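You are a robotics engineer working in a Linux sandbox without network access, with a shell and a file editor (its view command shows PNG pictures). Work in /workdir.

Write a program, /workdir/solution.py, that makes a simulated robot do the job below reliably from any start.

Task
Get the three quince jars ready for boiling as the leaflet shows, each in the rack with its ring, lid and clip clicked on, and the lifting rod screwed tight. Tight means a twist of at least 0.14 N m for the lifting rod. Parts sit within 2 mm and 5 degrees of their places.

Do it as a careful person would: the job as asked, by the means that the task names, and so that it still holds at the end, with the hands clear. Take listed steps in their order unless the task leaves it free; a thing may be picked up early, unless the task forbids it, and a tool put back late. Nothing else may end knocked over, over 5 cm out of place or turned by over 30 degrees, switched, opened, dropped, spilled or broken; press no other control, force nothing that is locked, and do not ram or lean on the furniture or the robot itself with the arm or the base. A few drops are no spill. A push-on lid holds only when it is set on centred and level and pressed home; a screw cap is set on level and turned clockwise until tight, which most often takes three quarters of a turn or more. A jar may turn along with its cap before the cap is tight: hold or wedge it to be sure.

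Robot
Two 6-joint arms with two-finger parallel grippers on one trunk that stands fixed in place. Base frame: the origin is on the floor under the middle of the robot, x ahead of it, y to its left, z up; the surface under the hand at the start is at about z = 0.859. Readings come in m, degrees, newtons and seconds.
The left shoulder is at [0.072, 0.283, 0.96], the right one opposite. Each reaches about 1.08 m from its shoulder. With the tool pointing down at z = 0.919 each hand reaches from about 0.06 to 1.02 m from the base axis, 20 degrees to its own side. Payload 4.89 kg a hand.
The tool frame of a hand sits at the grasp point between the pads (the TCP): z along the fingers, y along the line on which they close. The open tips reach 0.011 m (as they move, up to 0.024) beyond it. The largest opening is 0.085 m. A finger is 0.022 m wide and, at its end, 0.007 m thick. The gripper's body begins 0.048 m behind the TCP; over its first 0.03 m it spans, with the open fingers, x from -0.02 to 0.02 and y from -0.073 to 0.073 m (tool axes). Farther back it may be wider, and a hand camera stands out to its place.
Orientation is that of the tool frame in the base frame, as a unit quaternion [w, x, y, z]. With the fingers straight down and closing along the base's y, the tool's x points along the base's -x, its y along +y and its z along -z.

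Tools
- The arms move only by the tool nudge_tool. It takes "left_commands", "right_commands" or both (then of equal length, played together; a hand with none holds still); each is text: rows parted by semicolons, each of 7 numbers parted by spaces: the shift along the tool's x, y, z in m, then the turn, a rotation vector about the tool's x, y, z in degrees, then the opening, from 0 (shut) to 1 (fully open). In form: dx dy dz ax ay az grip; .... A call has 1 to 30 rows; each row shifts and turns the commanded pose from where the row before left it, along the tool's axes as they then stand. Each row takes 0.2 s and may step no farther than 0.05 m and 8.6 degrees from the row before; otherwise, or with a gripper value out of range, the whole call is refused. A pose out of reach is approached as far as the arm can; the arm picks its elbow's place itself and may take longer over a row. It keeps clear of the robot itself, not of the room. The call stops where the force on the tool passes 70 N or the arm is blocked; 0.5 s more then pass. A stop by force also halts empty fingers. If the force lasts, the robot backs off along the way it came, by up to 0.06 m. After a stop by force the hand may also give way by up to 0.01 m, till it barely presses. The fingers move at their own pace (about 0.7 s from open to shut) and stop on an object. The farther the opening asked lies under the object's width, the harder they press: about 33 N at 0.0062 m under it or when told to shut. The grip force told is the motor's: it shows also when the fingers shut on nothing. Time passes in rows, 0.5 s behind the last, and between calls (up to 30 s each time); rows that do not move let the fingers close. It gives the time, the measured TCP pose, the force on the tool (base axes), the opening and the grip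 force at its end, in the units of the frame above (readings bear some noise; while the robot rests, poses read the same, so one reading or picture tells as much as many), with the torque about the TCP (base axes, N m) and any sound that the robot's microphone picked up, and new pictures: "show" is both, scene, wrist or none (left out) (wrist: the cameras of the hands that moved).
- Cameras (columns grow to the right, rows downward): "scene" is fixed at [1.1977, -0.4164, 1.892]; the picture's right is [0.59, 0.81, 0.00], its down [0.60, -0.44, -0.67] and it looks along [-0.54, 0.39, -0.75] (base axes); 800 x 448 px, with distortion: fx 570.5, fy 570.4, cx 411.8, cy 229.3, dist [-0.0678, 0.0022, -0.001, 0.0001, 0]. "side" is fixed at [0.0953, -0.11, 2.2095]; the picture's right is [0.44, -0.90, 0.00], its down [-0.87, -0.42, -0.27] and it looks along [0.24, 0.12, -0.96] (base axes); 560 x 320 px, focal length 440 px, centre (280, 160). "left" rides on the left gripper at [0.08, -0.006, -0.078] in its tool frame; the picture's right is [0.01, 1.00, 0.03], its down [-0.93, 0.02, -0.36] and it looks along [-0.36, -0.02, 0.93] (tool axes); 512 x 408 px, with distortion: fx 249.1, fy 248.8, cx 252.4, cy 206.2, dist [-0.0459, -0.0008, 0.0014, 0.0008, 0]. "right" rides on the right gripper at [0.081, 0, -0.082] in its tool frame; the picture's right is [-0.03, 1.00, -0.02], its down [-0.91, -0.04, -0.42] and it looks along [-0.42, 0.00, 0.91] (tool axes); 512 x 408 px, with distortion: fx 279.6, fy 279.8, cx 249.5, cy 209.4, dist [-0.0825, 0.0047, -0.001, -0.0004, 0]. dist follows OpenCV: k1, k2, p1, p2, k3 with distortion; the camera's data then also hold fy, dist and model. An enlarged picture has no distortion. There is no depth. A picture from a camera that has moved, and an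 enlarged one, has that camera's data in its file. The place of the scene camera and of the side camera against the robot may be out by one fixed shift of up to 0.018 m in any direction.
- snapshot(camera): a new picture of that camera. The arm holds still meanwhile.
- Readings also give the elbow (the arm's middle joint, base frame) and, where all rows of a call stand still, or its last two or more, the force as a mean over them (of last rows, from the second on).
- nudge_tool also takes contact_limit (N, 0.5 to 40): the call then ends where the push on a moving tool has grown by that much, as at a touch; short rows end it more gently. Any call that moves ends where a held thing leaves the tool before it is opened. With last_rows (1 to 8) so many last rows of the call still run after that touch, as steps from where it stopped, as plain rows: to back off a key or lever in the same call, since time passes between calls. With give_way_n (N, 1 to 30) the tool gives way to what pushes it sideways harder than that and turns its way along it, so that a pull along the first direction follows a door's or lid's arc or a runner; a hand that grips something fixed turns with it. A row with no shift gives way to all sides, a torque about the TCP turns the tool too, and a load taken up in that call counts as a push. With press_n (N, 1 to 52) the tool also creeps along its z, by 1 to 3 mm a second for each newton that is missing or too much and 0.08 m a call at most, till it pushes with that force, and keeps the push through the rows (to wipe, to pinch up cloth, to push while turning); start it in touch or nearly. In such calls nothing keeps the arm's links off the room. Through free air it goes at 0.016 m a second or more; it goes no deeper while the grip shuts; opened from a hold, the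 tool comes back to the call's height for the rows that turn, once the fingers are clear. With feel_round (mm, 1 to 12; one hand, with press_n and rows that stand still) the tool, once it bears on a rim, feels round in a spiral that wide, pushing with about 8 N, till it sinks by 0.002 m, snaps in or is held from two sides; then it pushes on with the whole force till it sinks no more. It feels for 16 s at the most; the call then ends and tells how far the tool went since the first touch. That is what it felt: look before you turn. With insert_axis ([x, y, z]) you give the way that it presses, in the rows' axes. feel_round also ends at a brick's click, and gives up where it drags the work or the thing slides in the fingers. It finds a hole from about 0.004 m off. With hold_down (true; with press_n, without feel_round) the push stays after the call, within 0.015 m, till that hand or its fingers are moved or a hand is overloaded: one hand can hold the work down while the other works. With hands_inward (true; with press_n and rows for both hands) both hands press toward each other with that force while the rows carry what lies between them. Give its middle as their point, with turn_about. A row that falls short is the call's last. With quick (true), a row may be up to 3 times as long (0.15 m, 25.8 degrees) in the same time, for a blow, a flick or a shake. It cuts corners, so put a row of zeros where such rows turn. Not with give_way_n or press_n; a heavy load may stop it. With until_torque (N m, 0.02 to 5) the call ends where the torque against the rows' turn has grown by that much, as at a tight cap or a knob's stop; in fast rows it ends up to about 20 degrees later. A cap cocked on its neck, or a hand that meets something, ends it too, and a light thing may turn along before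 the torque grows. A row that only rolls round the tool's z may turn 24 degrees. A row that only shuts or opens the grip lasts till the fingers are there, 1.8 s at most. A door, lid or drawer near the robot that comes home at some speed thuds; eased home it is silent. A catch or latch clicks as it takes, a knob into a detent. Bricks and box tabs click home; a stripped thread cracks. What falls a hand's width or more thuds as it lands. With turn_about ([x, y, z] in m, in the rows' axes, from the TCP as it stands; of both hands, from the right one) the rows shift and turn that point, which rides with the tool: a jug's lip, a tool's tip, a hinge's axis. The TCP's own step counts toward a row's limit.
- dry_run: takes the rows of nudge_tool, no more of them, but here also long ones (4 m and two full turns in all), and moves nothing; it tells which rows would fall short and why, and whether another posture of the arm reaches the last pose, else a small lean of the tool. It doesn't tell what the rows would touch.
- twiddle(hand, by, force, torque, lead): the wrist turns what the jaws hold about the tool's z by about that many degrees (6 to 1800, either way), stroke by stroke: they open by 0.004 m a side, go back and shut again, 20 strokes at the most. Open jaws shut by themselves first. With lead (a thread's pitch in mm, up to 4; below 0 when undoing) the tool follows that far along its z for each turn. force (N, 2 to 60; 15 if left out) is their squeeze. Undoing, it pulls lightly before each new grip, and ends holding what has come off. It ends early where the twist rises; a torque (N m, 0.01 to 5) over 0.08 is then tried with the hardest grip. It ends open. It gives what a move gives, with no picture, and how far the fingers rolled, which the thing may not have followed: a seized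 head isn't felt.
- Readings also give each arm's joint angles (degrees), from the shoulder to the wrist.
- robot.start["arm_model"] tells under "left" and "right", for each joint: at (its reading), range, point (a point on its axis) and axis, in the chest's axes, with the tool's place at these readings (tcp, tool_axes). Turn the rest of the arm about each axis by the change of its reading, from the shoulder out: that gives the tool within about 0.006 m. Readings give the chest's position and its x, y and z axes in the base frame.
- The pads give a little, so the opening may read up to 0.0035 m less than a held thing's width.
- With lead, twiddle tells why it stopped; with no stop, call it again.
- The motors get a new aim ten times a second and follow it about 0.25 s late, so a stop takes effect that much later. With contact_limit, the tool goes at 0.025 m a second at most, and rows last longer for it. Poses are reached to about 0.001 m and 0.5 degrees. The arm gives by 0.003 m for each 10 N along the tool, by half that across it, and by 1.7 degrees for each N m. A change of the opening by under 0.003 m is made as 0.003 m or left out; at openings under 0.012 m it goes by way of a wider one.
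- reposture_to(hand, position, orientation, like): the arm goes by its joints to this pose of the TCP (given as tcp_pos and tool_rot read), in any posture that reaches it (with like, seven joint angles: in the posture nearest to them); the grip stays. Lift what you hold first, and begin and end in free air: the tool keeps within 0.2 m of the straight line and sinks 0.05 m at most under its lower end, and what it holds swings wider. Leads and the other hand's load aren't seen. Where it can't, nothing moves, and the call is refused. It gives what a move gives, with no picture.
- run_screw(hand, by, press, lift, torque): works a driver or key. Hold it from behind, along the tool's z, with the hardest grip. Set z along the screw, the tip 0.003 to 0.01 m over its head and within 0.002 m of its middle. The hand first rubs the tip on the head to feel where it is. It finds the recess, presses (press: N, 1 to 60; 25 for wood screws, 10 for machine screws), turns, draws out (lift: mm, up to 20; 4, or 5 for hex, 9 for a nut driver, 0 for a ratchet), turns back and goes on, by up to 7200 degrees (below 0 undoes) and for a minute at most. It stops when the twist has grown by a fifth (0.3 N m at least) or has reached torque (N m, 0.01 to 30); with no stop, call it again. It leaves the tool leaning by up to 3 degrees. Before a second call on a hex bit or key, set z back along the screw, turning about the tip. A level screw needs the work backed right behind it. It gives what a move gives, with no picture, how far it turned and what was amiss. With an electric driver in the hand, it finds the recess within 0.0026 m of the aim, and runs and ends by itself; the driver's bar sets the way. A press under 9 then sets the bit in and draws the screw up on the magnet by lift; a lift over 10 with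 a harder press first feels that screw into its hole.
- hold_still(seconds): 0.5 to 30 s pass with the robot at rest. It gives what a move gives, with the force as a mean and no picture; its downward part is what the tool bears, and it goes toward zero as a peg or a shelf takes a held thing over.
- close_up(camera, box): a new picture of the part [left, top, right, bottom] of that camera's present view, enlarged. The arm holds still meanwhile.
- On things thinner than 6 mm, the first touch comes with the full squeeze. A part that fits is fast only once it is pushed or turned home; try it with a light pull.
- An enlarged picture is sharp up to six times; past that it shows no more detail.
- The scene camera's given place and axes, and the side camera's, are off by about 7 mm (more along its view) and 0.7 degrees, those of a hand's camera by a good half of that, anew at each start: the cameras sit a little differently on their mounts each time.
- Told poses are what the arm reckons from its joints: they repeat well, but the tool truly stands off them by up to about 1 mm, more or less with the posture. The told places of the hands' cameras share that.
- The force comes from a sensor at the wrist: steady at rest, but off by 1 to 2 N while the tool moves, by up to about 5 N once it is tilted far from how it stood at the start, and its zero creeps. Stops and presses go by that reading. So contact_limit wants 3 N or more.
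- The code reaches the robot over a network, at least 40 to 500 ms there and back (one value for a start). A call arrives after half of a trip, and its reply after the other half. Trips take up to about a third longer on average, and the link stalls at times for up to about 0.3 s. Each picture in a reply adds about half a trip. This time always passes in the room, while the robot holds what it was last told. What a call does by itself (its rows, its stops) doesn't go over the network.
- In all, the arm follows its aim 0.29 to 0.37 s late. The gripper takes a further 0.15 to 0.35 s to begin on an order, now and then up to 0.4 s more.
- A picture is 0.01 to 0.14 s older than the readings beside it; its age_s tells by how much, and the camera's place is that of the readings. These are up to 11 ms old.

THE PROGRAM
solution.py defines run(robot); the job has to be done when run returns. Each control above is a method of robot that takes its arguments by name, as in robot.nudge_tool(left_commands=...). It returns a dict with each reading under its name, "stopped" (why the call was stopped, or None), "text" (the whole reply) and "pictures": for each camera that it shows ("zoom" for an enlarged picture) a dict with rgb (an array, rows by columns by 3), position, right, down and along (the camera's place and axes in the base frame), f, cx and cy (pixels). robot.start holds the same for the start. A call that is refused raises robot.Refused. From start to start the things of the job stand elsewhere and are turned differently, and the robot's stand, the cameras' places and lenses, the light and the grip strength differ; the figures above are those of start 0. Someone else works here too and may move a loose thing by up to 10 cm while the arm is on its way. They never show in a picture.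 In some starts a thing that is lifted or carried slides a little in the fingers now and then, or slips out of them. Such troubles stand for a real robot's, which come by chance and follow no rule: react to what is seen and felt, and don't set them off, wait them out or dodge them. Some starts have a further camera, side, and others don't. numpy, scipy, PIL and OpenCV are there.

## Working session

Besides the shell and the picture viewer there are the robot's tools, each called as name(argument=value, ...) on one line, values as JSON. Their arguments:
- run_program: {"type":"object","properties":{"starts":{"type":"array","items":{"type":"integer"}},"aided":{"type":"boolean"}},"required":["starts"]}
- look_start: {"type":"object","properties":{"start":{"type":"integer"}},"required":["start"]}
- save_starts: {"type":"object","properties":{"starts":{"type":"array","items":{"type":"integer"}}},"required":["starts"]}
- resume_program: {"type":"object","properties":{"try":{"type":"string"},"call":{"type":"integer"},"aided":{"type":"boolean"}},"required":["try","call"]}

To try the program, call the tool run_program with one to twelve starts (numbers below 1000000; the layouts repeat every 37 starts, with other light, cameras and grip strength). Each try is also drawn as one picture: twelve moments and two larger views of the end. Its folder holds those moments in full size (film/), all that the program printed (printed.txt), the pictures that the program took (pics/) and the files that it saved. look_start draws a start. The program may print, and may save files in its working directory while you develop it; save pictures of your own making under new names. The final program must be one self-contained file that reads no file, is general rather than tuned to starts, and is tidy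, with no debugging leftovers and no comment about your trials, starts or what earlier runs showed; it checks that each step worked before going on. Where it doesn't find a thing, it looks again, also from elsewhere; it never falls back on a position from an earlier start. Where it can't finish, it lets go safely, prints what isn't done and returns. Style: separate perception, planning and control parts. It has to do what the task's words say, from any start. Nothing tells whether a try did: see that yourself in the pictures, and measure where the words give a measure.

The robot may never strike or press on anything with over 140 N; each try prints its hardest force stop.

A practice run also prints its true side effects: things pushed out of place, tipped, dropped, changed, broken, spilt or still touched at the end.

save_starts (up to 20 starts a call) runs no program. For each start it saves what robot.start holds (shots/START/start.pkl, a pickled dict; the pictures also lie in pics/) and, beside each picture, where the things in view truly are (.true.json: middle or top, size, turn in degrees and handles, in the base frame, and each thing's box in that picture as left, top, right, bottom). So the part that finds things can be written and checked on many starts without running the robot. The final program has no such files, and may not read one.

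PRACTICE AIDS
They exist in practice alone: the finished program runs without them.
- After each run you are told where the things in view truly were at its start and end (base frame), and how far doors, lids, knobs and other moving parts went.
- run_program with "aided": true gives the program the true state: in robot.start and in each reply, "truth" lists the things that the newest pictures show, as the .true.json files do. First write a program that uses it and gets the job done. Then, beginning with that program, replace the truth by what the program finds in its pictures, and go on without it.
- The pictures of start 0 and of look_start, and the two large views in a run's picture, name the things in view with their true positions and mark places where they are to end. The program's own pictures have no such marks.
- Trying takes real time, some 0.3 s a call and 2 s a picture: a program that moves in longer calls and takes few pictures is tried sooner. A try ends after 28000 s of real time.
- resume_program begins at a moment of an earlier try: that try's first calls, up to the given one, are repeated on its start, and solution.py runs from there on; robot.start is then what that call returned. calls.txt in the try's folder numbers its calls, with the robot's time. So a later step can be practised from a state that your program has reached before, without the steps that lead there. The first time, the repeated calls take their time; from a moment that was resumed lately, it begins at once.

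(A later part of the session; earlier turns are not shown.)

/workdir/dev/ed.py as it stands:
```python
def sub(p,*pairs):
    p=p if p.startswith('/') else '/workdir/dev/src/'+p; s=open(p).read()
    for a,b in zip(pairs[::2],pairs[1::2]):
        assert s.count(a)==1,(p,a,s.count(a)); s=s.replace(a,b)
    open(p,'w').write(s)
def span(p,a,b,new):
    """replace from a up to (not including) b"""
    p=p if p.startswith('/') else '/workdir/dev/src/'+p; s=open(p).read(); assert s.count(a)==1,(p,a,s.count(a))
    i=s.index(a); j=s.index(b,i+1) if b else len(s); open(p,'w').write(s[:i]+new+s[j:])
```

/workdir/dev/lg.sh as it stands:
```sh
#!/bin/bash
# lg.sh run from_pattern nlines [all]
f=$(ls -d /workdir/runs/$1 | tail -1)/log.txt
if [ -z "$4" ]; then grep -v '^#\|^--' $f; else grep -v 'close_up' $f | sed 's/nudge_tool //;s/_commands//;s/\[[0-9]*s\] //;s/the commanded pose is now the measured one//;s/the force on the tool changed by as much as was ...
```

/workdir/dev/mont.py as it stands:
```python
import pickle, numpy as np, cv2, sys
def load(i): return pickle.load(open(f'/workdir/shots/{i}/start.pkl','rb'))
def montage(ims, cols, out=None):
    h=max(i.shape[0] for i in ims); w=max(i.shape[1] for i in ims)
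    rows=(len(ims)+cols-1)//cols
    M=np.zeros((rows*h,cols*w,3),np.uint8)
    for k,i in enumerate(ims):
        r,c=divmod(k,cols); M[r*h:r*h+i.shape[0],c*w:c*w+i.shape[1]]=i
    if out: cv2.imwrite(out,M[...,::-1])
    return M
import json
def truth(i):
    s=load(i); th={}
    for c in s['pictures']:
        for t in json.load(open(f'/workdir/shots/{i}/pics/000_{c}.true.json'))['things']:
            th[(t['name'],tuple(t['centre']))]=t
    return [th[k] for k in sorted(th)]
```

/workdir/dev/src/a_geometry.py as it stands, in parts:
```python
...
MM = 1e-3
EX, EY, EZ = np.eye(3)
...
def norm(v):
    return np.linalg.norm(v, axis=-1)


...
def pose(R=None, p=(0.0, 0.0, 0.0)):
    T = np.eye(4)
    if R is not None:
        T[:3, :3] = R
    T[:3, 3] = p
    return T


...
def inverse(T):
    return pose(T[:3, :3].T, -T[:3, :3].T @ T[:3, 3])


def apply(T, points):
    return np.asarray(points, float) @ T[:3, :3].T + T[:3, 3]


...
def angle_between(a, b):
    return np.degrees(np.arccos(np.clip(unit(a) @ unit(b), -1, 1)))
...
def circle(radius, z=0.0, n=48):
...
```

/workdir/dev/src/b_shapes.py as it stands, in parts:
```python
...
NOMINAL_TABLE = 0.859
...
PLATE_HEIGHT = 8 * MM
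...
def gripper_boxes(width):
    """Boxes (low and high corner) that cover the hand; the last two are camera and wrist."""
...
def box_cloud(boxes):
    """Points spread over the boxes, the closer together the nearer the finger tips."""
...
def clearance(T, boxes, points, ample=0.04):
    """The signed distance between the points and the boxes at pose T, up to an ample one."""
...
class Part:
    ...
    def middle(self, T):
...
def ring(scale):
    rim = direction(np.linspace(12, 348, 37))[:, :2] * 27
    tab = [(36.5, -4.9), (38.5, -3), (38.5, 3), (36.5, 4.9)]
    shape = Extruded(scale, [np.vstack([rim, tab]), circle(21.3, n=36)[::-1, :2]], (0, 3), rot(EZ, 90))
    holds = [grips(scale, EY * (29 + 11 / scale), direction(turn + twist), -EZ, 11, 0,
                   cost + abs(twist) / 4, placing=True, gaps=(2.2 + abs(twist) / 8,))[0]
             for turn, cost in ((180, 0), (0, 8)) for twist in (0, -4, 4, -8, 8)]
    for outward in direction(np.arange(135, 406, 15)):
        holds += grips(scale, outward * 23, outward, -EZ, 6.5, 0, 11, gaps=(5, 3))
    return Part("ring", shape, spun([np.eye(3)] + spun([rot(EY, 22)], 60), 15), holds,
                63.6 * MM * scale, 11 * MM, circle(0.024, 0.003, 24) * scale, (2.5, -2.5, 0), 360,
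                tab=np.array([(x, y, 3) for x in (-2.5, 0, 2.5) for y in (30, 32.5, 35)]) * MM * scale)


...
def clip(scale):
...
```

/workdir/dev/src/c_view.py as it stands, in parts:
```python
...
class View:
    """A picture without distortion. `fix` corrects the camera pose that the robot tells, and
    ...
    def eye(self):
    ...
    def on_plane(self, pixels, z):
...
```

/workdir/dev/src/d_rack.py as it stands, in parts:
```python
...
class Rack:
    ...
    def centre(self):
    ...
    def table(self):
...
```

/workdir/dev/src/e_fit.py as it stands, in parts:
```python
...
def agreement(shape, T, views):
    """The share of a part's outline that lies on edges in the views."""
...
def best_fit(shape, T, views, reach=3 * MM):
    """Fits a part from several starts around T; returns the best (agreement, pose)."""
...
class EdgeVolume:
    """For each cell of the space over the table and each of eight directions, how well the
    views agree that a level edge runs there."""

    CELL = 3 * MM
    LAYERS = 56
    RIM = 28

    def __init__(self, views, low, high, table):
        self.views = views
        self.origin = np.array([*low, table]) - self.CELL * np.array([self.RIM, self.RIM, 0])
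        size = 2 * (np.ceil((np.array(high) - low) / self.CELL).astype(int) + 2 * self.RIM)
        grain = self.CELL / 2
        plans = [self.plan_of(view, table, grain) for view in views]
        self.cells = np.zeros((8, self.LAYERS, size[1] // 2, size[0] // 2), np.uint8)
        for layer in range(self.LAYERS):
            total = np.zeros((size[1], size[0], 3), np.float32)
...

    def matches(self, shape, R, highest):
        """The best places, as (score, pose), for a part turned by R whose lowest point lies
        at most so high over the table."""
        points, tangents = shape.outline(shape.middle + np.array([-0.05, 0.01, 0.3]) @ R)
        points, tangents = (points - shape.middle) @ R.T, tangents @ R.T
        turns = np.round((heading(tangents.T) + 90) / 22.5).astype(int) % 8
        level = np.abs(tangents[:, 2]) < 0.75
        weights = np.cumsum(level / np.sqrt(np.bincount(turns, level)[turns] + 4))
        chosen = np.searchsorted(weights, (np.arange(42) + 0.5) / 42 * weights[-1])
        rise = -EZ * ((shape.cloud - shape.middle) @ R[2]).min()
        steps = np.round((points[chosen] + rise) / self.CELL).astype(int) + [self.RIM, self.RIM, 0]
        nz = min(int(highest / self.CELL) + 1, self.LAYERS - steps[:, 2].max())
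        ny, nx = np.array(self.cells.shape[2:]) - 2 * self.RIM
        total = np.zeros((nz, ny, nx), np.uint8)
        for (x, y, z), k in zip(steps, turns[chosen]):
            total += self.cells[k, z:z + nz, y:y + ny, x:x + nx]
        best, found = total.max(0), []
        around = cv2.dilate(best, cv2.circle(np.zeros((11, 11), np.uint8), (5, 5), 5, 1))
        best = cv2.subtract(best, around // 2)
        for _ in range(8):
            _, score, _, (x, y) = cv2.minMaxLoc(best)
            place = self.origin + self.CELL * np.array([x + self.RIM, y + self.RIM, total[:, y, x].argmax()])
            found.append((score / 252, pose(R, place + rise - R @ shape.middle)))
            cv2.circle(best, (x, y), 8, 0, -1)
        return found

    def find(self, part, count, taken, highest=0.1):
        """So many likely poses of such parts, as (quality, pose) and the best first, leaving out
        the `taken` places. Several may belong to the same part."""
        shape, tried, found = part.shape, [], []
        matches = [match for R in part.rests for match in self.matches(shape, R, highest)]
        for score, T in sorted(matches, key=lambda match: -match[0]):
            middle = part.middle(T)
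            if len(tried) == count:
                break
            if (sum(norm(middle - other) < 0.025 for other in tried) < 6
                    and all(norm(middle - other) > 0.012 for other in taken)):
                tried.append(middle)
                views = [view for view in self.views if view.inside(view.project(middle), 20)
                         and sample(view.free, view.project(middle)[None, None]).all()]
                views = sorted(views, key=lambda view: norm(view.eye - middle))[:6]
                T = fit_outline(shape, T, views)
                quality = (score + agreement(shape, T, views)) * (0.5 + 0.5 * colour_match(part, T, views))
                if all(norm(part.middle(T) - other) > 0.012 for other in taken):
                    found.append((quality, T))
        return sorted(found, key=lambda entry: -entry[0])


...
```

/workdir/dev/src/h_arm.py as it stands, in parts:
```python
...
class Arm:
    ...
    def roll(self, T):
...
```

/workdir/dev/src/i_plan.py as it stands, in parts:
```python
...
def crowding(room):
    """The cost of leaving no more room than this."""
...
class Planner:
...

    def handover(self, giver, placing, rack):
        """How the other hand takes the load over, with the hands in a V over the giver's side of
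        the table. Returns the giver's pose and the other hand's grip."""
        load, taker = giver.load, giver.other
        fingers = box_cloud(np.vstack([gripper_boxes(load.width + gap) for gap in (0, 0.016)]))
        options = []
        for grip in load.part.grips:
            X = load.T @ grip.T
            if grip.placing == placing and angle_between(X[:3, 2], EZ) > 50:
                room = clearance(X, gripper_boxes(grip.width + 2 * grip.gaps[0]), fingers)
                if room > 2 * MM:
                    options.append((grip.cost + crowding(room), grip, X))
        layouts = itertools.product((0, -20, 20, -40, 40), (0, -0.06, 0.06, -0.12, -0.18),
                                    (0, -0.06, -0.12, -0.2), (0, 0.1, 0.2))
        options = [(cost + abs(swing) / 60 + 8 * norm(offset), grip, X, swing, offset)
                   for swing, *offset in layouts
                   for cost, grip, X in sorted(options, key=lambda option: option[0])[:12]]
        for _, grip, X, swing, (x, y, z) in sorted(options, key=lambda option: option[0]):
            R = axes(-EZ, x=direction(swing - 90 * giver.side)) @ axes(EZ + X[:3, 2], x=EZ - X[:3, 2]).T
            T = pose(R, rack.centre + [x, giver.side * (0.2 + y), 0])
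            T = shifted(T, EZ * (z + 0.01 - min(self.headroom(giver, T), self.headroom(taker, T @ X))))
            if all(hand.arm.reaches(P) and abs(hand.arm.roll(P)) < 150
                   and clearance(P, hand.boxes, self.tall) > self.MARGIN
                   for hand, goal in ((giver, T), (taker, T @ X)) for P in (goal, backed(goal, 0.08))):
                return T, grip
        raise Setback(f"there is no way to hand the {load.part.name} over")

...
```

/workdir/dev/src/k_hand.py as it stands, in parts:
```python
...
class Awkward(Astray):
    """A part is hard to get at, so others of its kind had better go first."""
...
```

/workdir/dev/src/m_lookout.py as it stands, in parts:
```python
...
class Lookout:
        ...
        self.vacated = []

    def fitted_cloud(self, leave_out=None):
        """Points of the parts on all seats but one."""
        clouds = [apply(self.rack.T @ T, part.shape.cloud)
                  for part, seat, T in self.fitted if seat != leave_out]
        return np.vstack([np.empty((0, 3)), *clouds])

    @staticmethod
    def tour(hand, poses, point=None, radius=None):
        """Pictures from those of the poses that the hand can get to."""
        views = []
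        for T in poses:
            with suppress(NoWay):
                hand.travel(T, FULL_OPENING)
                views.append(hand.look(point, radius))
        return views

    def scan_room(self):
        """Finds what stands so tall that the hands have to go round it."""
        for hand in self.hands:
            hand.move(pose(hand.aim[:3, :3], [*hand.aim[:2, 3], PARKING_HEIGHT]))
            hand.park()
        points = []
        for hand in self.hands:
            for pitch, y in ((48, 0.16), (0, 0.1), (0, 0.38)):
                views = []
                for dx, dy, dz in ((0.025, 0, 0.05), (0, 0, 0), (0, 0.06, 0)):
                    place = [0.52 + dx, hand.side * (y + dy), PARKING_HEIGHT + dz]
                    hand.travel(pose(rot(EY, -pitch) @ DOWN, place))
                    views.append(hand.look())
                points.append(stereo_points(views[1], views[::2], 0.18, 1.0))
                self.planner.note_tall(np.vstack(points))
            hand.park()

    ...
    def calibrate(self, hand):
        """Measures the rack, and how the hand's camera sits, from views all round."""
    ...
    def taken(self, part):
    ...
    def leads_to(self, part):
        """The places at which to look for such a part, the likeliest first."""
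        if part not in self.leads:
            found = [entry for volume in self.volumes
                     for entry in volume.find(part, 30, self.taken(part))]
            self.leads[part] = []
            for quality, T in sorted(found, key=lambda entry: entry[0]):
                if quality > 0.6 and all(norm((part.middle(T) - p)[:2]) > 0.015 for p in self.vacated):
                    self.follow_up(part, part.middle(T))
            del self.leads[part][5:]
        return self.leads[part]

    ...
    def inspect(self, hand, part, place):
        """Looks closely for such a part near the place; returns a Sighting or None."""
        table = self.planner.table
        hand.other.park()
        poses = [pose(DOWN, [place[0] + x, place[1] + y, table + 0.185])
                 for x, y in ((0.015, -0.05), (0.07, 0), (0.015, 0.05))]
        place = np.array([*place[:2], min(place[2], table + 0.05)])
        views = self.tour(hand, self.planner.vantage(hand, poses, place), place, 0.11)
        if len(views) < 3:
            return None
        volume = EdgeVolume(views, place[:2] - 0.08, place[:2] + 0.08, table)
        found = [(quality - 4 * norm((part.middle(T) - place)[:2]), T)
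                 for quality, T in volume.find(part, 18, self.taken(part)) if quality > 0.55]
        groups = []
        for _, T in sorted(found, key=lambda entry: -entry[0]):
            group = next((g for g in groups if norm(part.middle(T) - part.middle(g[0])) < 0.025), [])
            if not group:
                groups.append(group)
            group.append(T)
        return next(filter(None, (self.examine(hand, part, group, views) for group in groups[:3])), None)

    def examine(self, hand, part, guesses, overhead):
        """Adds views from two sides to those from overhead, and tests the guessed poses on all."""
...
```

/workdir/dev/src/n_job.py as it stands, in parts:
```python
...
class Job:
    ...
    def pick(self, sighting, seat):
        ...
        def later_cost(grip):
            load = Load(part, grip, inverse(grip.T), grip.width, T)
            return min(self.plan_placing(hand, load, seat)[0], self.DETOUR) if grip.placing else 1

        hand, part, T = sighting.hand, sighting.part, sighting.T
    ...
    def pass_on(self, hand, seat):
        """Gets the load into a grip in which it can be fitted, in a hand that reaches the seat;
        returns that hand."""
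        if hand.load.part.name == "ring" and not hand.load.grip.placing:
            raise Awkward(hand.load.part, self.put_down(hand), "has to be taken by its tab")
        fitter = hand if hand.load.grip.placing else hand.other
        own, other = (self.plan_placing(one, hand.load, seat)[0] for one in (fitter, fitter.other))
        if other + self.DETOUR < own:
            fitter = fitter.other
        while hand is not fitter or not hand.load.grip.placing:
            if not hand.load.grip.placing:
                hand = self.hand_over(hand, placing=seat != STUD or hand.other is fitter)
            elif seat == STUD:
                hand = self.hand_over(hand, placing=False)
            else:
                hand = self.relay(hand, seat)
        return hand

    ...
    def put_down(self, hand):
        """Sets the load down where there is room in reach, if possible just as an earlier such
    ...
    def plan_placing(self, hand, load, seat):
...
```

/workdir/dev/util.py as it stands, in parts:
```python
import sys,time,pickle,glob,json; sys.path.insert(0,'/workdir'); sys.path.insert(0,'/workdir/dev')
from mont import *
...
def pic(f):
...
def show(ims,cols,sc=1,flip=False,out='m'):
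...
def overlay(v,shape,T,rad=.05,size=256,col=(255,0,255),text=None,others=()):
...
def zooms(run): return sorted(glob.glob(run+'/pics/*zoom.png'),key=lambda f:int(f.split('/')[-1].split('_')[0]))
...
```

View /workdir/view/m.png

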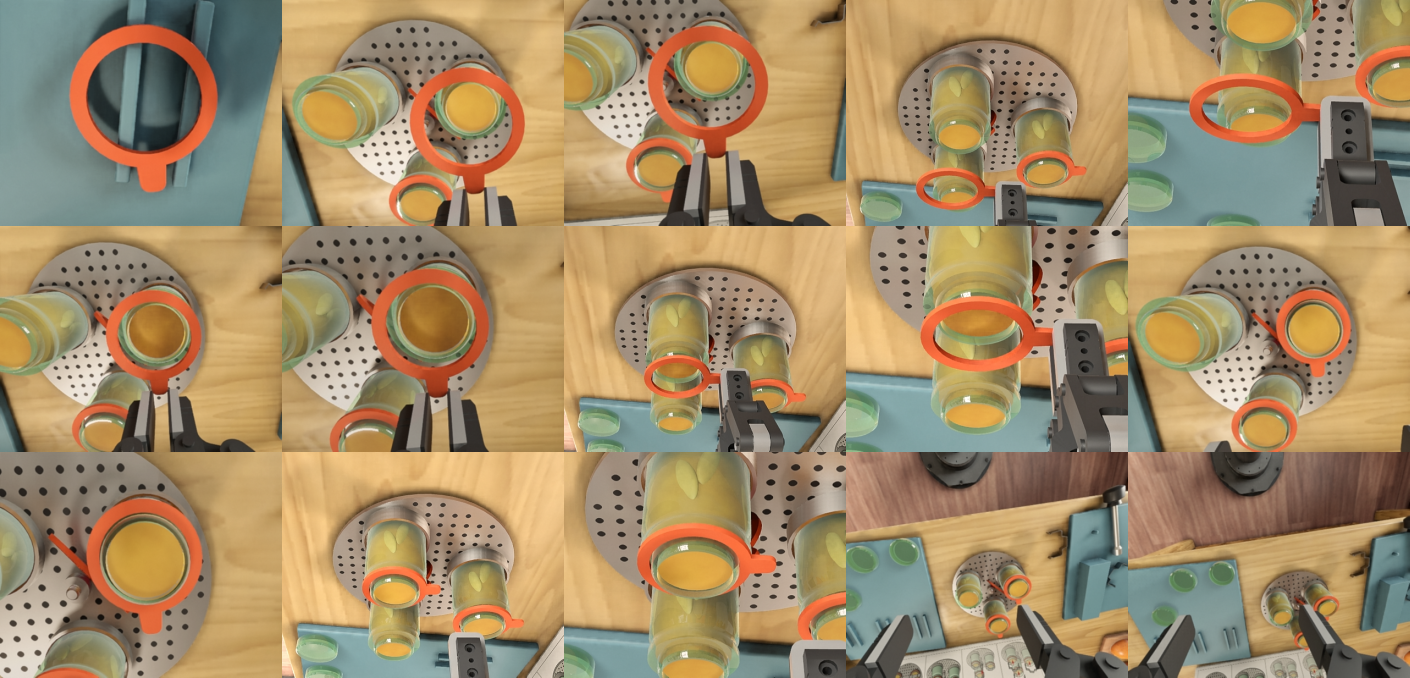

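run_program(starts=[81,77,82,80], aided=true)

```text
start 81: the program ran to its end; ended at 1668 s after 817 calls; force stops 0; side effects: none; picture: runs/032_start81/film.png
truly, at the start (base frame, m): bottling rack middle [0.59, 0.076, 0.879], turned 129.0 degrees; bottling jar middle [0.497, 0.39, 0.912], turned 151.0 degrees; rubber ring middle [0.662, -0.093, 0.884], turned -34.0 degrees; glass lid middle [0.512, -0.071, 0.882], turned -38.0 degrees; bottling jar middle [0.604, 0.395, 0.912], turned -59.0 degrees; rubber ring middle [0.662, -0.187, 0.884], turned 169.0 degrees; glass lid middle [0.546, -0.254, 0.882], turned 20.0 degrees; bottling jar middle [0.608, 0.471, 0.912], turned 89.0 degrees; rubber ring middle [0.659, -0.278, 0.884], turned 179.0 degrees; glass lid middle [0.471, -0.212, 0.882], turned -72.0 degrees; spring clip middle [0.799, 0.288, 0.87], turned 102.0 degrees; spring clip middle [0.46, 0.32, 0.882], turned 74.0 degrees; spring clip middle [0.626, 0.326, 0.882], turned -11.0 degrees; lifting rod middle [0.54, 0.272, 0.882], turned -30.0 degrees; bottling rack left board middle [0.607, 0.36, 0.885], turned -101.0 degrees; bottling rack right board middle [0.593, -0.18, 0.873], turned -92.0 degrees
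truly, at the end (base frame, m): bottling rack middle [0.59, 0.076, 0.879], turned 129.0 degrees; bottling jar middle [0.643, 0.057, 0.908], turned 146.0 degrees; rubber ring middle [0.544, 0.037, 0.937], turned -141.0 degrees; glass lid middle [0.547, 0.042, 0.946], turned -34.0 degrees; bottling jar middle [0.582, 0.131, 0.908], turned -30.0 degrees; rubber ring middle [0.578, 0.127, 0.937], turned -136.0 degrees; glass lid middle [0.643, 0.057, 0.946], turned 48.0 degrees; bottling jar middle [0.548, 0.041, 0.908], turned 48.0 degrees; rubber ring middle [0.639, 0.053, 0.937], turned -140.0 degrees; glass lid middle [0.582, 0.131, 0.946], turned -48.0 degrees; spring clip middle [0.582, 0.131, 0.945], turned 129.0 degrees; spring clip middle [0.643, 0.057, 0.945], turned -51.0 degrees; spring clip middle [0.548, 0.041, 0.945], turned -51.0 degrees; lifting rod middle [0.59, 0.076, 0.956], turned -149.0 degrees; bottling rack left board middle [0.607, 0.36, 0.885], turned -101.0 degrees
Trying again: the rod could not be reached.
All three jars are closed in the rack, and the lifting rod is tight.

start 77: the program ran to its end; ended at 2311 s after 1313 calls; force stops 0; side effects: none; picture: runs/032_start77/film.png
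truly, at the start (base frame, m): bottling rack middle [0.63, 0.146, 0.884], turned -24.0 degrees; bottling jar middle [0.574, 0.54, 0.917], turned -27.0 degrees; rubber ring middle [0.757, -0.026, 0.89], turned -179.0 degrees; glass lid middle [0.583, -0.008, 0.888], turned 155.0 degrees; bottling jar middle [0.634, 0.454, 0.917], turned 29.0 degrees; rubber ring middle [0.756, -0.126, 0.89], turned 15.0 degrees; glass lid middle [0.567, -0.145, 0.888], turned 85.0 degrees; bottling jar middle [0.767, 0.454, 0.917], turned 30.0 degrees; rubber ring middle [0.761, -0.21, 0.89], turned 6.0 degrees; glass lid middle [0.668, -0.185, 0.888], turned 71.0 degrees; spring clip middle [0.769, 0.54, 0.887], turned -160.0 degrees; spring clip middle [0.612, 0.319, 0.887], turned 124.0 degrees; spring clip middle [0.826, 0.287, 0.875], turned -69.0 degrees; lifting rod middle [0.527, 0.453, 0.889], turned -150.0 degrees; bottling rack right board middle [0.689, -0.124, 0.879], turned -87.0 degrees; linen drawer middle [0.757, -0.176, 0.75], slid to 0.0 (shut 0.0, open 0.361)
truly, at the end (base frame, m): bottling rack middle [0.63, 0.146, 0.884], turned -24.0 degrees; bottling jar middle [0.576, 0.141, 0.913], turned 16.0 degrees; rubber ring middle [0.579, 0.146, 0.942], turned 66.0 degrees; glass lid middle [0.653, 0.196, 0.951], turned 178.0 degrees; bottling jar middle [0.663, 0.101, 0.913], turned -52.0 degrees; rubber ring middle [0.654, 0.201, 0.942], turned 65.0 degrees; glass lid middle [0.663, 0.101, 0.951], turned 90.0 degrees; bottling jar middle [0.652, 0.196, 0.913], turned 51.0 degrees; rubber ring middle [0.666, 0.106, 0.942], turned 65.0 degrees; glass lid middle [0.576, 0.141, 0.951], turned 86.0 degrees; spring clip middle [0.652, 0.196, 0.95], turned -24.0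 degrees; spring clip middle [0.576, 0.141, 0.95], turned -24.0 degrees; spring clip middle [0.663, 0.101, 0.95], turned -24.0 degrees; lifting rod middle [0.63, 0.146, 0.961], turned 26.0 degrees; bottling rack left board middle [0.659, 0.431, 0.89], turned -82.0 degrees
truly, parts that move: linen drawer slides from 0 (shut) to 361 (open) mm: 0 at the start, 0 to 0 on the way, 0 at the end; fondue fork drawer slides from 0 (shut) to 361 (open) mm: 0 at the start, 0 to 0 on the way, 0 at the end; nutcracker lever turns from 0 (shut) to 62 (open) degrees: -0 at the start, -0 to -0 on the way, -0 at the end
Trying again: the jar is no longer where it was.
Trying again: the jar slipped out of the fingers.
Trying again: the jar slipped out of the fingers.
Trying again: there is no way to hand the clip over.
Trying again: there is no way to hand the clip over.
Trying again: the clip needs a new grip.
All three jars are closed in the rack, and the lifting rod is tight.

start 82: the program ran to its end; ended at 1767 s after 834 calls; force stops 0; side effects: none; picture: runs/032_start82/film.png
truly, at the start (base frame, m): bottling rack middle [0.568, 0.108, 0.866], turned -82.0 degrees; bottling jar middle [0.449, 0.446, 0.898], turned -151.0 degrees; rubber ring middle [0.584, -0.095, 0.873], turned 169.0 degrees; glass lid middle [0.372, -0.038, 0.866], turned 79.0 degrees; bottling jar middle [0.556, 0.505, 0.898], turned -66.0 degrees; rubber ring middle [0.576, -0.183, 0.873], turned -11.0 degrees; glass lid middle [0.488, -0.153, 0.87], turned 180.0 degrees; bottling jar middle [0.621, 0.336, 0.898], turned 110.0 degrees; rubber ring middle [0.571, -0.269, 0.873], turned 169.0 degrees; glass lid middle [0.452, -0.274, 0.87], turned 164.0 degrees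; spring clip middle [0.715, 0.389, 0.869], turned -41.0 degrees; spring clip middle [0.703, 0.275, 0.869], turned -118.0 degrees; spring clip middle [0.484, 0.504, 0.869], turned 169.0 degrees; lifting rod middle [0.494, 0.302, 0.873], turned -119.0 degrees; bottling rack left board middle [0.571, 0.376, 0.872], turned -99.0 degrees; bottling rack right board middle [0.511, -0.176, 0.862], turned -96.0 degrees
truly, at the end (base frame, m): bottling rack middle [0.568, 0.108, 0.866], turned -82.0 degrees; bottling jar middle [0.548, 0.058, 0.894], turned 173.0 degrees; rubber ring middle [0.628, 0.116, 0.923], turned 9.0 degrees; glass lid middle [0.548, 0.058, 0.931], turned 154.0 degrees; bottling jar middle [0.534, 0.151, 0.894], turned -113.0 degrees; rubber ring middle [0.555, 0.059, 0.923], turned 11.0 degrees; glass lid middle [0.534, 0.151, 0.931], turned -156.0 degrees; bottling jar middle [0.622, 0.116, 0.894], turned 94.0 degrees; rubber ring middle [0.54, 0.152, 0.923], turned 9.0 degrees; glass lid middle [0.622, 0.116, 0.931], turned 178.0 degrees; spring clip middle [0.622, 0.116, 0.93], turned 98.0 degrees; spring clip middle [0.548, 0.058, 0.93], turned 98.0 degrees; spring clip middle [0.534, 0.151, 0.93], turned 98.0 degrees; lifting rod middle [0.568, 0.108, 0.941], turned 165.0 degrees; bottling rack left board middle [0.57, 0.376, 0.872], turned -99.0 degrees; hazelnut cup middle [0.654, -0.4, 0.889], turned -126.0 degrees
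Trying again: the lid is no longer where it was.
All three jars are closed in the rack, and the lifting rod is tight.

start 80: the program ran to its end; ended at 1853 s after 805 calls; force stops 0; side effects: none; picture: runs/032_start80/film.png
truly, at the start (base frame, m): bottling rack middle [0.579, 0.083, 0.869], turned -82.0 degrees; bottling jar middle [0.417, 0.439, 0.901], turned 123.0 degrees; rubber ring middle [0.677, -0.094, 0.875], turned 13.0 degrees; glass lid middle [0.48, -0.085, 0.872], turned -26.0 degrees; bottling jar middle [0.658, 0.413, 0.901], turned -135.0 degrees; rubber ring middle [0.679, -0.177, 0.875], turned -2.0 degrees; glass lid middle [0.49, -0.166, 0.872], turned 80.0 degrees; bottling jar middle [0.717, 0.337, 0.894], turned 102.0 degrees; rubber ring middle [0.687, -0.262, 0.875], turned -1.0 degrees; glass lid middle [0.577, -0.229, 0.872], turned -30.0 degrees; spring clip middle [0.482, 0.229, 0.86], turned -167.0 degrees; spring clip middle [0.56, 0.382, 0.871], turned -20.0 degrees; spring clip middle [0.655, 0.5, 0.871], turned 57.0 degrees; lifting rod middle [0.445, 0.338, 0.872], turned 115.0 degrees; bottling rack left board middle [0.542, 0.395, 0.874], turned -81.0 degrees; bottling rack right board middle [0.612, -0.178, 0.864], turned -88.0 degrees
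truly, at the end (base frame, m): bottling rack middle [0.579, 0.083, 0.869], turned -82.0 degrees; bottling jar middle [0.547, 0.124, 0.897], turned 62.0 degrees; rubber ring middle [0.566, 0.035, 0.924], turned 8.0 degrees; glass lid middle [0.547, 0.124, 0.932], turned -18.0 degrees; bottling jar middle [0.632, 0.09, 0.897], turned -151.0 degrees; rubber ring middle [0.552, 0.124, 0.924], turned 8.0 degrees; glass lid middle [0.56, 0.034, 0.932], turned 113.0 degrees; bottling jar middle [0.56, 0.034, 0.897], turned 81.0 degrees; rubber ring middle [0.638, 0.091, 0.924], turned 9.0 degrees; glass lid middle [0.631, 0.09, 0.932], turned -13.0 degrees; spring clip middle [0.56, 0.034, 0.932], turned 98.0 degrees; spring clip middle [0.632, 0.09, 0.932], turned 98.0 degrees; spring clip middle [0.547, 0.124, 0.932], turned 99.0 degrees; lifting rod middle [0.579, 0.083, 0.943], turned 168.0 degrees; bottling rack left board middle [0.542, 0.395, 0.874], turned -81.0 degrees
Trying again: the clip is no longer where it was.
All three jars are closed in the rack, and the lifting rod is tight.
```

```bash
cd /workdir; W=150 dev/lg.sh 032_start77 '== jar' 60; echo; grep -n "no way to hand" -B8 runs/032_start77/log.txt | grep -v close_up | cut -c1-170 | head -14; echo; W=170 dev/lg.sh 032_start81 '== rod' 12
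```

```text
== jar 0 call 171 cpu 15
== inspect left jar [0.7663,0.4537,0.9183]
== seen jar score 0.85 [0.82,0.72,0.79,0.76,0.8] col 1.00 tilt 0 yaw -0 ERR [-0.7,-0.4,0.8] true tilt 0 yaw 30
== grip cost 0.0 placing True w 53 open 69 lean 0 roll -44 room 26.4
== confirm [0.1,-0.0,0.0]
== held score 0.67 [0.51,0.76] d [-0.7,-0.2,-0.9] [0.8,0.4,0.0] tilt 1 yaw 20 ERR [0.0,0.1,1.7] true tilt 0 yaw 50
== held score 0.73 [0.67,0.68] d [0.6,-0.4,0.8] [-0.8,-0.4,0.0] tilt 1 yaw 21 ERR [-0.6,-0.8,0.8] true tilt 1 yaw 51
== lowered,high by -0.4
== SEATED jar True free 0.71 [-0.5,-0.3,-0.3] 0/0deg col 1.00 | place tilt 0 yaw 21 ERR [0.6,-0.2,1.3] true tilt 0 yaw 50
== jar 2 call 214 cpu 27
== inspect left jar [0.6337,0.4539,0.9185]
== seen jar score 0.84 [0.81,0.71,0.76,0.79,0.77] col 1.00 tilt 0 yaw 135 ERR [-0.2,-0.0,0.5] true tilt 0 yaw 29
== grip cost 0.0 placing True w 53 open 69 lean 0 roll -2 room 29.8
!! SETBACK the jar is no longer where it was
== jar 2 call 230 cpu 30
== inspect left jar [0.6338,0.454,0.9175]
== seen jar score 0.85 [0.78,0.83,0.72,0.79,0.78] col 1.00 tilt 0 yaw 135 ERR [0.2,-0.7,0.8] true tilt 0 yaw 27
== grip cost 0.0 placing True w 53 open 69 lean 0 roll 33 room 23.7
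== confirm [-0.0,-0.1,0.0]
== held score 0.59 [0.43,0.68] d [-1.1,-0.2,0.7] [-0.4,0.3,-0.0] tilt 1 yaw 51 ERR [-0.3,-0.6,2.3] true tilt 0 yaw -52
== held score 0.73 [0.67,0.69] d [1.0,0.4,1.8] [0.2,-0.2,0.0] tilt 0 yaw 51 ERR [-0.2,-0.7,0.7] true tilt 0 yaw -52
== lowered,high by -0.2
== SEATED jar True free 0.71 [0.7,-0.2,-0.2] 0/0deg col 1.00 | place tilt 0 yaw 51 ERR [-1.1,-0.2,1.4] true tilt 0 yaw -52
== jar 1 call 272 cpu 42
== inspect left jar [0.5737,0.5393,0.9183]
== seen jar score 0.82 [0.78,0.71,0.79,0.72,0.75] col 1.00 tilt 0 yaw 45 ERR [-0.2,-0.6,0.7] true tilt 0 yaw -27
== grip cost 0.0 placing True w 53 open 69 lean 0 roll 2 room 23.3
== confirm [-0.1,-0.2,0.0]
!! SETBACK the jar slipped out of the fingers
== jar 1 call 291 cpu 46
== inspect left jar [0.5729,0.5389,1.0003]
== seen jar score 0.67 [0.57,0.56,0.71,0.72,0.54] col 1.00 tilt 88 yaw 112 ERR [0.1,-0.7,0.6] true tilt 90 yaw 8
== grip cost 1.0 placing False w 53 open 69 lean 0 roll 64 room 22.1
== confirm [0.4,-0.1,0.0]
== handover [0.6298,0.3457,1.0466] [0.0,-0.692,-0.7219] True
!! SETBACK the jar slipped out of the fingers
== jar 1 call 309 cpu 51
== inspect left jar [0.6061,0.5029,1.0322]
== nothing there
== inspect left jar [0.4905,0.7723,0.896]
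== seen jar score 0.59 [0.54,0.5,0.52,0.58,0.55] col 1.00 tilt 89 yaw -7 ERR [0.6,-0.7,-0.1] true tilt 89 yaw -82
== grip cost 1.0 placing False w 53 open 69 lean 0 roll -50 room 32.2
== confirm [0.3,-0.1,0.0]
== handover [0.6298,0.3457,1.0452] [0.0,-0.7028,-0.7114] True
== held score 0.75 [0.77,0.71,0.79,0.32] d [1.0,-0.6,0.5] [0.0,1.0,-0.5] tilt 46 yaw -90 ERR [-0.6,-0.3,-1.4] true tilt 45 yaw -103
== held score 0.77 [0.77,0.65] d [0.1,-0.3,0.4] [-0.4,-1.3,0.0] tilt 1 yaw 25 ERR [-0.1,-0.9,-1.0] true tilt 0 yaw 16
== held score 0.76 [0.76,0.64] d [-0.6,-0.1,0.2] [-0.1,0.8,-0.0] tilt 1 yaw 25 ERR [0.0,-0.5,-1.3] true tilt 1 yaw 16
== lowered,high by 0.1
== SEATED jar True free 0.72 [0.1,0.1,-0.3] 0/0deg col 1.00 | place tilt 0 yaw 26 ERR [0.2,-1.3,-0.4] true tilt 0 yaw 16
== ring 0 call 693 cpu 90
== inspect right ring [0.7559,-0.1259,0.8904]
== seen ring score 0.82 [0.72,0.76,0.79,0.84,0.64] col 1.00 tilt 2 yaw -75 ERR [-0.2,0.1,-0.4] true tilt 0 yaw 15
== grip cost 0.0 placing True w 11 open 15 lean 0 roll 2 room 2.1
== confirm [-0.1,-0.4,0.0]
== relay
== held score 0.74 [0.79,0.58] d [3.2,-0.4,-0.2] [-3.5,-1.9,-0.6] tilt 4 yaw -24 ERR [0.1,-1.0,-0.2] true tilt 2 yaw 65
== held score 0.75 [0.8,0.58] d [-0.1,0.0,0.2] [-0.1,0.0,0.2] tilt 0 yaw -24 ERR [-0.1,-0.5,0.2] true tilt 3 yaw 65
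== lowered,high by 2.2
== inspect left ring [0.5778,0.1455,0.9408]
== seen ring score 0.80 [0.76,0.79,0.79,0.67,0.64] col 1.00 tilt 2 yaw -25 ERR [-0.7,-0.3,0.5] true tilt 0 yaw 66

1346-== confirm [-0.3, -0.1, 0.0]
1347-#1108 [2049s] t=1682.5 nudge_tool {'left_commands': 3, 'contact_limit': 4} p=[0.8281, 0.2566, 0.9065] F=[1.7, -1.2, -1.8] M=[0.15, 0.11, 0.13] w=0.0167 ff=0.1
1348-#1109 [2050s] t=1684.5 nudge_tool {'left_commands': 6, 'contact_limit': 4} p=[0.8338, 0.2579, 0.8963] F=[1.4, -1.2, -1.4] M=[0.15, 0.09, 0.14] w=0.0167 ff=0.2
1349-#1110 [2051s] t=1685.8 nudge_tool {'left_commands': 1} p=[0.8338, 0.2579, 0.8964] F=[1.3, -1.3, -1.3] M=[0.18, 0.1, 0.15] w=0.0029 ff=31.9
1350-#1111 [2055s] t=1688.4 nudge_tool {'left_commands': 9} p=[0.8339, 0.2584, 1.0368] F=[1.4, -1.2, -1.9] M=[0.17, 0.08, 0.11] w=0.0029 ff=32.6
1351--- placing right 0.433 0
1352--- placing left 0.1943 0
1353:!! SETBACK there is no way to hand the clip over
1354-== clip 2 call 1111 cpu 233
1355--- placing right 0.433 0
1356--- placing left 0.1943 0
1357:!! SETBACK there is no way to hand the clip over

== rod 3 call 734 cpu 199
== inspect left rod [0.5408,0.273,0.8825]
== seen rod score 0.70 [0.71,0.68,0.5,0.65,0.69] col 1.00 tilt 92 yaw 59 ERR [0.8,1.0,-0.5] true tilt 92 yaw -32
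== grip cost 2.5 placing False w 10 open 20 lean 0 roll 64 room 5.6
== confirm [-0.8,-1.0,0.0]
!! SETBACK the rod could not be reached
== rod 3 call 751 cpu 208
== inspect left rod [0.601,0.2179,0.8741]
== seen rod score 0.69 [0.67,0.44,0.55,0.72,0.68] col 1.00 tilt 92 yaw 70 ERR [0.2,0.7,-0.2] true tilt 92 yaw -32
== grip cost 2.2 placing False w 10 open 26 lean 0 roll 71 room 2.7
== confirm [0.2,0.8,0.0]
== handover [0.591,0.2749,1.0941] [0.0,-0.7179,-0.6962] True
```

```bash
cd /workdir && cat runs/031_start81/pics/007_zoom.json; echo; python3 - <<'E'
import sys; sys.path.insert(0,'/workdir/dev')
from util import *
run='/workdir/runs/031_start81'
calls=[l.split() for l in open(run+'/calls.txt')]; cu=[c for c in calls if c[3]=='close_up']; Z=zooms(run); print(len(cu),len(Z))
P=np.array([.46,.32,.882]); out=[]
f0=json.load(open(Z[0][:-4]+'.json'))['f']
for i,(c,z) in enumerate(zip(cu,Z)):
    j=json.load(open(z[:-4]+'.json')); j['rgb']=np.zeros((408,512,3),np.uint8); v=View(j)
    if float(c[1])>1200 and j['f']>1.25*f0: out.append(f"{i}:{float(c[1]):.0f}s{np.round(v.on_plane(v.size/2,.882)[:2],2).tolist()}")
print(' '.join(o for o in out if float(o.split(',')[1][:-1])>.2 or 0).replace(', ',','))
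E
```

```text
{"position": [0.4311, 0.1557, 1.2672], "right": [0.0261, 0.9987, 0.0449], "down": [0.2079, -0.0493, 0.9769], "along": [0.9778, -0.0162, -0.2088], "f": 235.4, "cx": 263.7, "cy": 213.9, "age_s": 0.024}
604 604
317:1209s[0.57,0.41] 318:1216s[0.74,0.3] 319:1218s[0.67,0.4] 320:1219s[0.57,0.25] 329:1291s[0.61,0.35] 330:1293s[0.7,0.33] 331:1295s[0.6,0.32] 332:1299s[0.63,0.33] 333:1306s[0.62,0.32] 334:1314s[0.62,0.32] 335:1330s[0.56,0.42] 336:1334s[0.75,0.49] 337:1337s[0.67,0.4] 338:1337s[0.58,0.25] 347:1403s[0.45,0.34] 348:1405s[0.53,0.32] 349:1407s[0.44,0.31] 350:1410s[0.46,0.32] 351:1416s[0.46,0.29] 352:1425s[0.45,0.29] 353:1431s[0.45,0.26] 354:1440s[0.49,0.25] 355:1447s[0.49,0.24] 356:1453s[0.68,0.65] 358:1457s[0.66,0.61] 359:1461s[0.69,0.7] 360:1467s[0.69,0.71] 361:1477s[0.69,0.67] 362:1483s[0.69,0.73] 363:1490s[0.79,0.5] 364:1497s[0.79,0.61] 422:1663s[0.44,0.34] 423:1665s[0.53,0.32] 424:1667s[0.44,0.31] 425:1670s[0.46,0.32] 426:1676s[0.46,0.29] 427:1686s[0.46,0.29] 428:1695s[0.45,0.27] 429:1703s[0.54,0.25] 430:1710s[0.54,0.27] 458:1897s[0.68,0.65] 460:1901s[0.66,0.61] 461:1906s[0.69,0.72] 462:1912s[0.68,0.69] 463:1920s[0.7,0.68] 464:1927s[0.69,0.7] 465:1935s[0.69,0.67] 466:1941s[0.68,0.73] 577:2181s[0.44,0.34] 578:2182s[0.53,0.32] 579:2184s[0.44,0.31] 580:2188s[0.46,0.32] 581:2194s[0.46,0.29] 582:2204s[0.46,0.29] 583:2212s[0.46,0.27] 584:2220s[0.56,0.26] 585:2227s[0.55,0.31] 586:2238s[0.95,0.72] 588:2241s[0.95,0.68] 589:2244s[1.0,0.67] 590:2250s[0.97,0.75] 591:2255s[0.98,0.69] 592:2260s[0.97,0.69] 593:2266s[0.88,0.7] 594:2272s[0.88,0.69] 595:2276s[0.57,0.76] 596:2278s[0.65,0.75] 597:2280s[0.55,0.74] 598:2284s[0.7,0.64] 599:2290s[0.7,0.85] 600:2297s[0.59,0.74] 601:2304s[0.58,0.75] 602:2311s[0.56,0.75] 603:2317s[0.55,0.8]
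```

save_starts(starts=[80,81])

```text
shots/80: start.pkl, pics/000_scene.true.json, pics/000_right.true.json, pics/000_left.true.json, pics/000_side.true.json
shots/81: start.pkl, pics/000_scene.true.json, pics/000_right.true.json, pics/000_left.true.json, pics/000_side.true.json
```

```bash
cd /workdir && cat > dev/clean.py <<'E'
"""offline views of a clean run (needs shots/<start>/start.pkl): C=Clean('031_start81'); C.view(i,'left')"""
import sys; sys.path.insert(0,'/workdir/dev')
from util import *
class Clean:
    def __init__(s,run):
        s.run='/workdir/runs/'+run; s.Z=zooms(s.run); st=load(int(run.split('start')[1])); s.mount={}; s.fix={}
        s.t=[float(l.split()[1]) for l in open(s.run+'/calls.txt') if 'close_up' in l]
        for n in ('left','right'):
            tool=pose(Rotation.from_quat(np.roll(st[n+'_tool_rot'],-1)).as_matrix(),st[n+'_tcp_pos']); s.mount[n]=inverse(tool)@View(st['pictures'][n]).told; s.fix[n]=np.eye(4)
        z=NOMINAL_TABLE+PLATE_HEIGHT
        for n,a in (('left',19),('right',26)):
            s.rack,s.fix[n]=calibrate([s.view(i,n) for i in range(a,a+7)],z); z=s.rack.centre[2]
    def view(s,i,n,w=.085):
        v=View(pic(s.Z[i]),s.fix[n]); v.blockers=[(v.told@inverse(s.mount[n]),gripper_boxes(w)[:-2])]; return v
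E
cat > dev/t_81.py <<'E'
from clean import *
C=Clean('031_start81'); part=clip(C.rack.scale); ims=[]
for a in (347,422,577):
    vs=[C.view(i,'left') for i in range(a,a+5)]; place=np.array([.46,.32,.882])
    vol=EdgeVolume(vs[:3],place[:2]-.08,place[:2]+.08,C.rack.table)
    F=[(q,T) for q,T in vol.find(part,18,[]) if q>.55 and norm(part.middle(T)-place)<.025]
    fits=[best_fit(part.shape,T,vs) for q,T in F]
    print(a,[(round(q,2),round(f[0],2)) for (q,T),f in zip(F,fits)]); sc,T=max(fits,key=lambda f:f[0])
    print(np.round((part.middle(T)-place)*1e3,1),angle_between(T[:3,2],EZ),[round(agreement(part.shape,T,[v]),2) for v in vs])
    if a==347: ims=[overlay(v,part.shape,T,.045,300,col=c) for c in (None,(255,0,255)) for v in vs]
show(ims,5)
E
cd dev && python3 t_81.py
```

```text
347 [(np.float64(0.94), np.float64(0.66)), (np.float64(0.85), np.float64(0.41)), (np.float64(0.83), np.float64(0.4)), (np.float64(0.81), np.float64(0.4)), (np.float64(0.79), np.float64(0.41)), (np.float64(0.63), np.float64(0.22))]
[ 0.   0.3 -0.5] 89.9506259997411 [np.float64(0.55), np.float64(0.55), np.float64(0.56), np.float64(0.72), np.float64(0.72)]
422 [(np.float64(0.89), np.float64(0.42)), (np.float64(0.86), np.float64(0.42)), (np.float64(0.85), np.float64(0.42)), (np.float64(0.83), np.float64(0.42)), (np.float64(0.8), np.float64(0.42)), (np.float64(0.73), np.float64(0.68)), (np.float64(0.64), np.float64(0.22))]
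[-0.1  0.2 -0.5] 89.93170834378955 [np.float64(0.58), np.float64(0.57), np.float64(0.56), np.float64(0.72), np.float64(0.73)]
577 [(np.float64(0.87), np.float64(0.4)), (np.float64(0.84), np.float64(0.4)), (np.float64(0.82), np.float64(0.4)), (np.float64(0.8), np.float64(0.4)), (np.float64(0.8), np.float64(0.4)), (np.float64(0.58), np.float64(0.21))]
[ 10.9 -14.2 -12.6] 88.65240018390733 [np.float64(0.37), np.float64(0.44), np.float64(0.39), np.float64(0.31), np.float64(0.38)]
```

View /workdir/view/m.png

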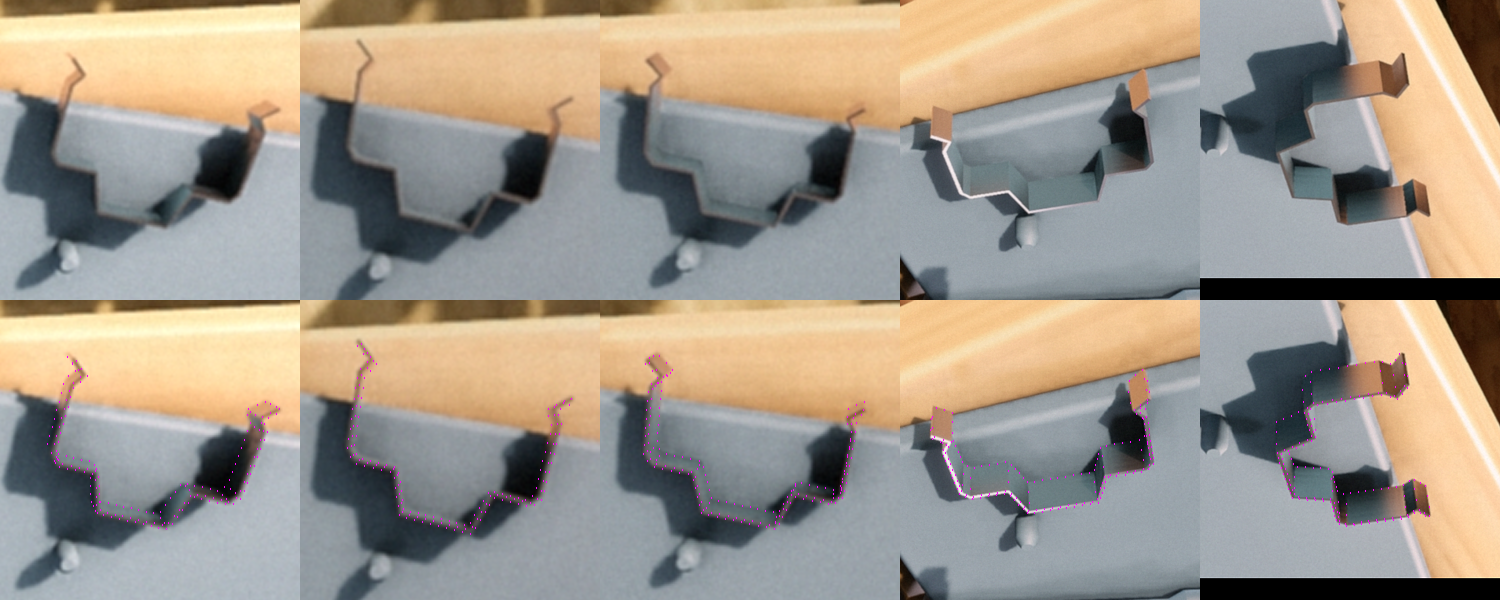

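```bash
cd /workdir && python3 - <<'E'
import sys; sys.path.insert(0,'dev')
from ed import *
sub('e_fit.py','''    RIM = 28
''','''    RIM = 28
    HIGHEST = 0.1
''','''    def matches(self, shape, R, highest):
        """The best places, as (score, pose), for a part turned by R whose lowest point lies
        at most so high over the table."""
''','''    def matches(self, shape, R, spacing):
        """The best places, as (score, pose) and at least so far apart, for a part turned by R."""
''','int(highest / self.CELL)','int(self.HIGHEST / self.CELL)',
'cv2.circle(best, (x, y), 8, 0, -1)','cv2.circle(best, (x, y), round(spacing / self.CELL), 0, -1)',
'''    def find(self, part, count, taken, highest=0.1):
        """So many likely poses of such parts, as (quality, pose) and the best first, leaving out
        the `taken` places. Several may belong to the same part."""
''','''    def find(self, part, count, spacing, taken):
        """So many likely poses of such parts, as (quality, pose) and the best first, leaving out
        the `taken` places. Up to six may lie closer together than `spacing`."""
''','self.matches(shape, R, highest)','self.matches(shape, R, spacing)',
'norm(middle - other) < 0.025 for other in tried','norm(middle - other) < spacing for other in tried')
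sub('m_lookout.py','volume.find(part, 30, self.taken(part))','volume.find(part, 30, 0.025, self.taken(part))',
'volume.find(part, 18, self.taken(part))','volume.find(part, 42, 0.009, self.taken(part))',
'''            group.append(T)
''','''            cloud = cKDTree(apply(T, part.shape.cloud))
            if all(cloud.query(apply(other, part.shape.cloud))[0].max() > 3 * MM for other in group):
                group.append(T)
''','self.examine(hand, part, group, views) for group in groups[:3]), None)','self.examine(hand, part, group[:9], views) for group in groups[:3]), None)')
sub('m_lookout.py','''        return next(filter(None, (self.examine(hand, part, group[:9], views) for group in groups[:3])), None)
''','''        sightings = (self.examine(hand, part, group[:9], views) for group in groups[:3])
        return next(filter(None, sightings), None)
''') if False else None
span('i_plan.py','    def handover(self','        layouts = itertools','''    @staticmethod
    def takeovers(load, placing):
        """The grips that are left free for the other hand, as (cost, grip, its pose in the
        holding hand's frame) and the best first."""
        fingers = box_cloud(np.vstack([gripper_boxes(load.width + gap) for gap in (0, 0.016)]))
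        options = []
        for grip in load.part.grips:
            X = load.T @ grip.T
            if grip.placing == placing and angle_between(X[:3, 2], EZ) > 50:
                room = clearance(X, gripper_boxes(grip.width + 2 * grip.gaps[0]), fingers)
                if room > 2 * MM:
                    options.append((grip.cost + crowding(room), grip, X))
        return sorted(options, key=lambda option: option[0])[:12]

    def handover(self, giver, placing, rack):
        """How the other hand takes the load over, with the hands in a V over the giver's side of
        the table. Returns the giver's pose and the other hand's grip."""
        taker, takeovers = giver.other, self.takeovers(giver.load, placing)
''')
sub('i_plan.py','''                   for swing, *offset in layouts
                   for cost, grip, X in sorted(options, key=lambda option: option[0])[:12]]
''','''                   for swing, *offset in layouts for cost, grip, X in takeovers]
''')
sub('n_job.py','''            return min(self.plan_placing(hand, load, seat)[0], self.DETOUR) if grip.placing else 1
''','''            if grip.placing:
                return min(self.plan_placing(hand, load, seat)[0], self.DETOUR)
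            return 1 if self.planner.takeovers(load, True) else 2 * self.DETOUR
''','''        if hand.load.part.name == "ring" and not hand.load.grip.placing:
            raise Awkward(hand.load.part, self.put_down(hand), "has to be taken by its tab")
''','''        if not hand.load.grip.placing and not self.planner.takeovers(hand.load, True):
            raise Awkward(hand.load.part, self.put_down(hand), "has to be taken another way")
''')
sub('b_shapes.py','outward, -EZ, 6.5, 0, 11, gaps','outward, -EZ, 6.5, 0, 2, gaps')
E
grep -n "groups\[:3\]" dev/src/m_lookout.py
```

```text
176:        return next(filter(None, (self.examine(hand, part, group, views) for group in groups[:3])), None)Traceback (most recent call last):
  File "<stdin>", line 21, in <module>
  File "/workdir/dev/ed.py", line 4, in sub
    assert s.count(a)==1,(p,a,s.count(a)); s=s.replace(a,b)
           ^^^^^^^^^^^^^
AssertionError: ('/workdir/dev/src/m_lookout.py', 'self.examine(hand, part, group, views) for group in groups[:3]), None)', 0)
```

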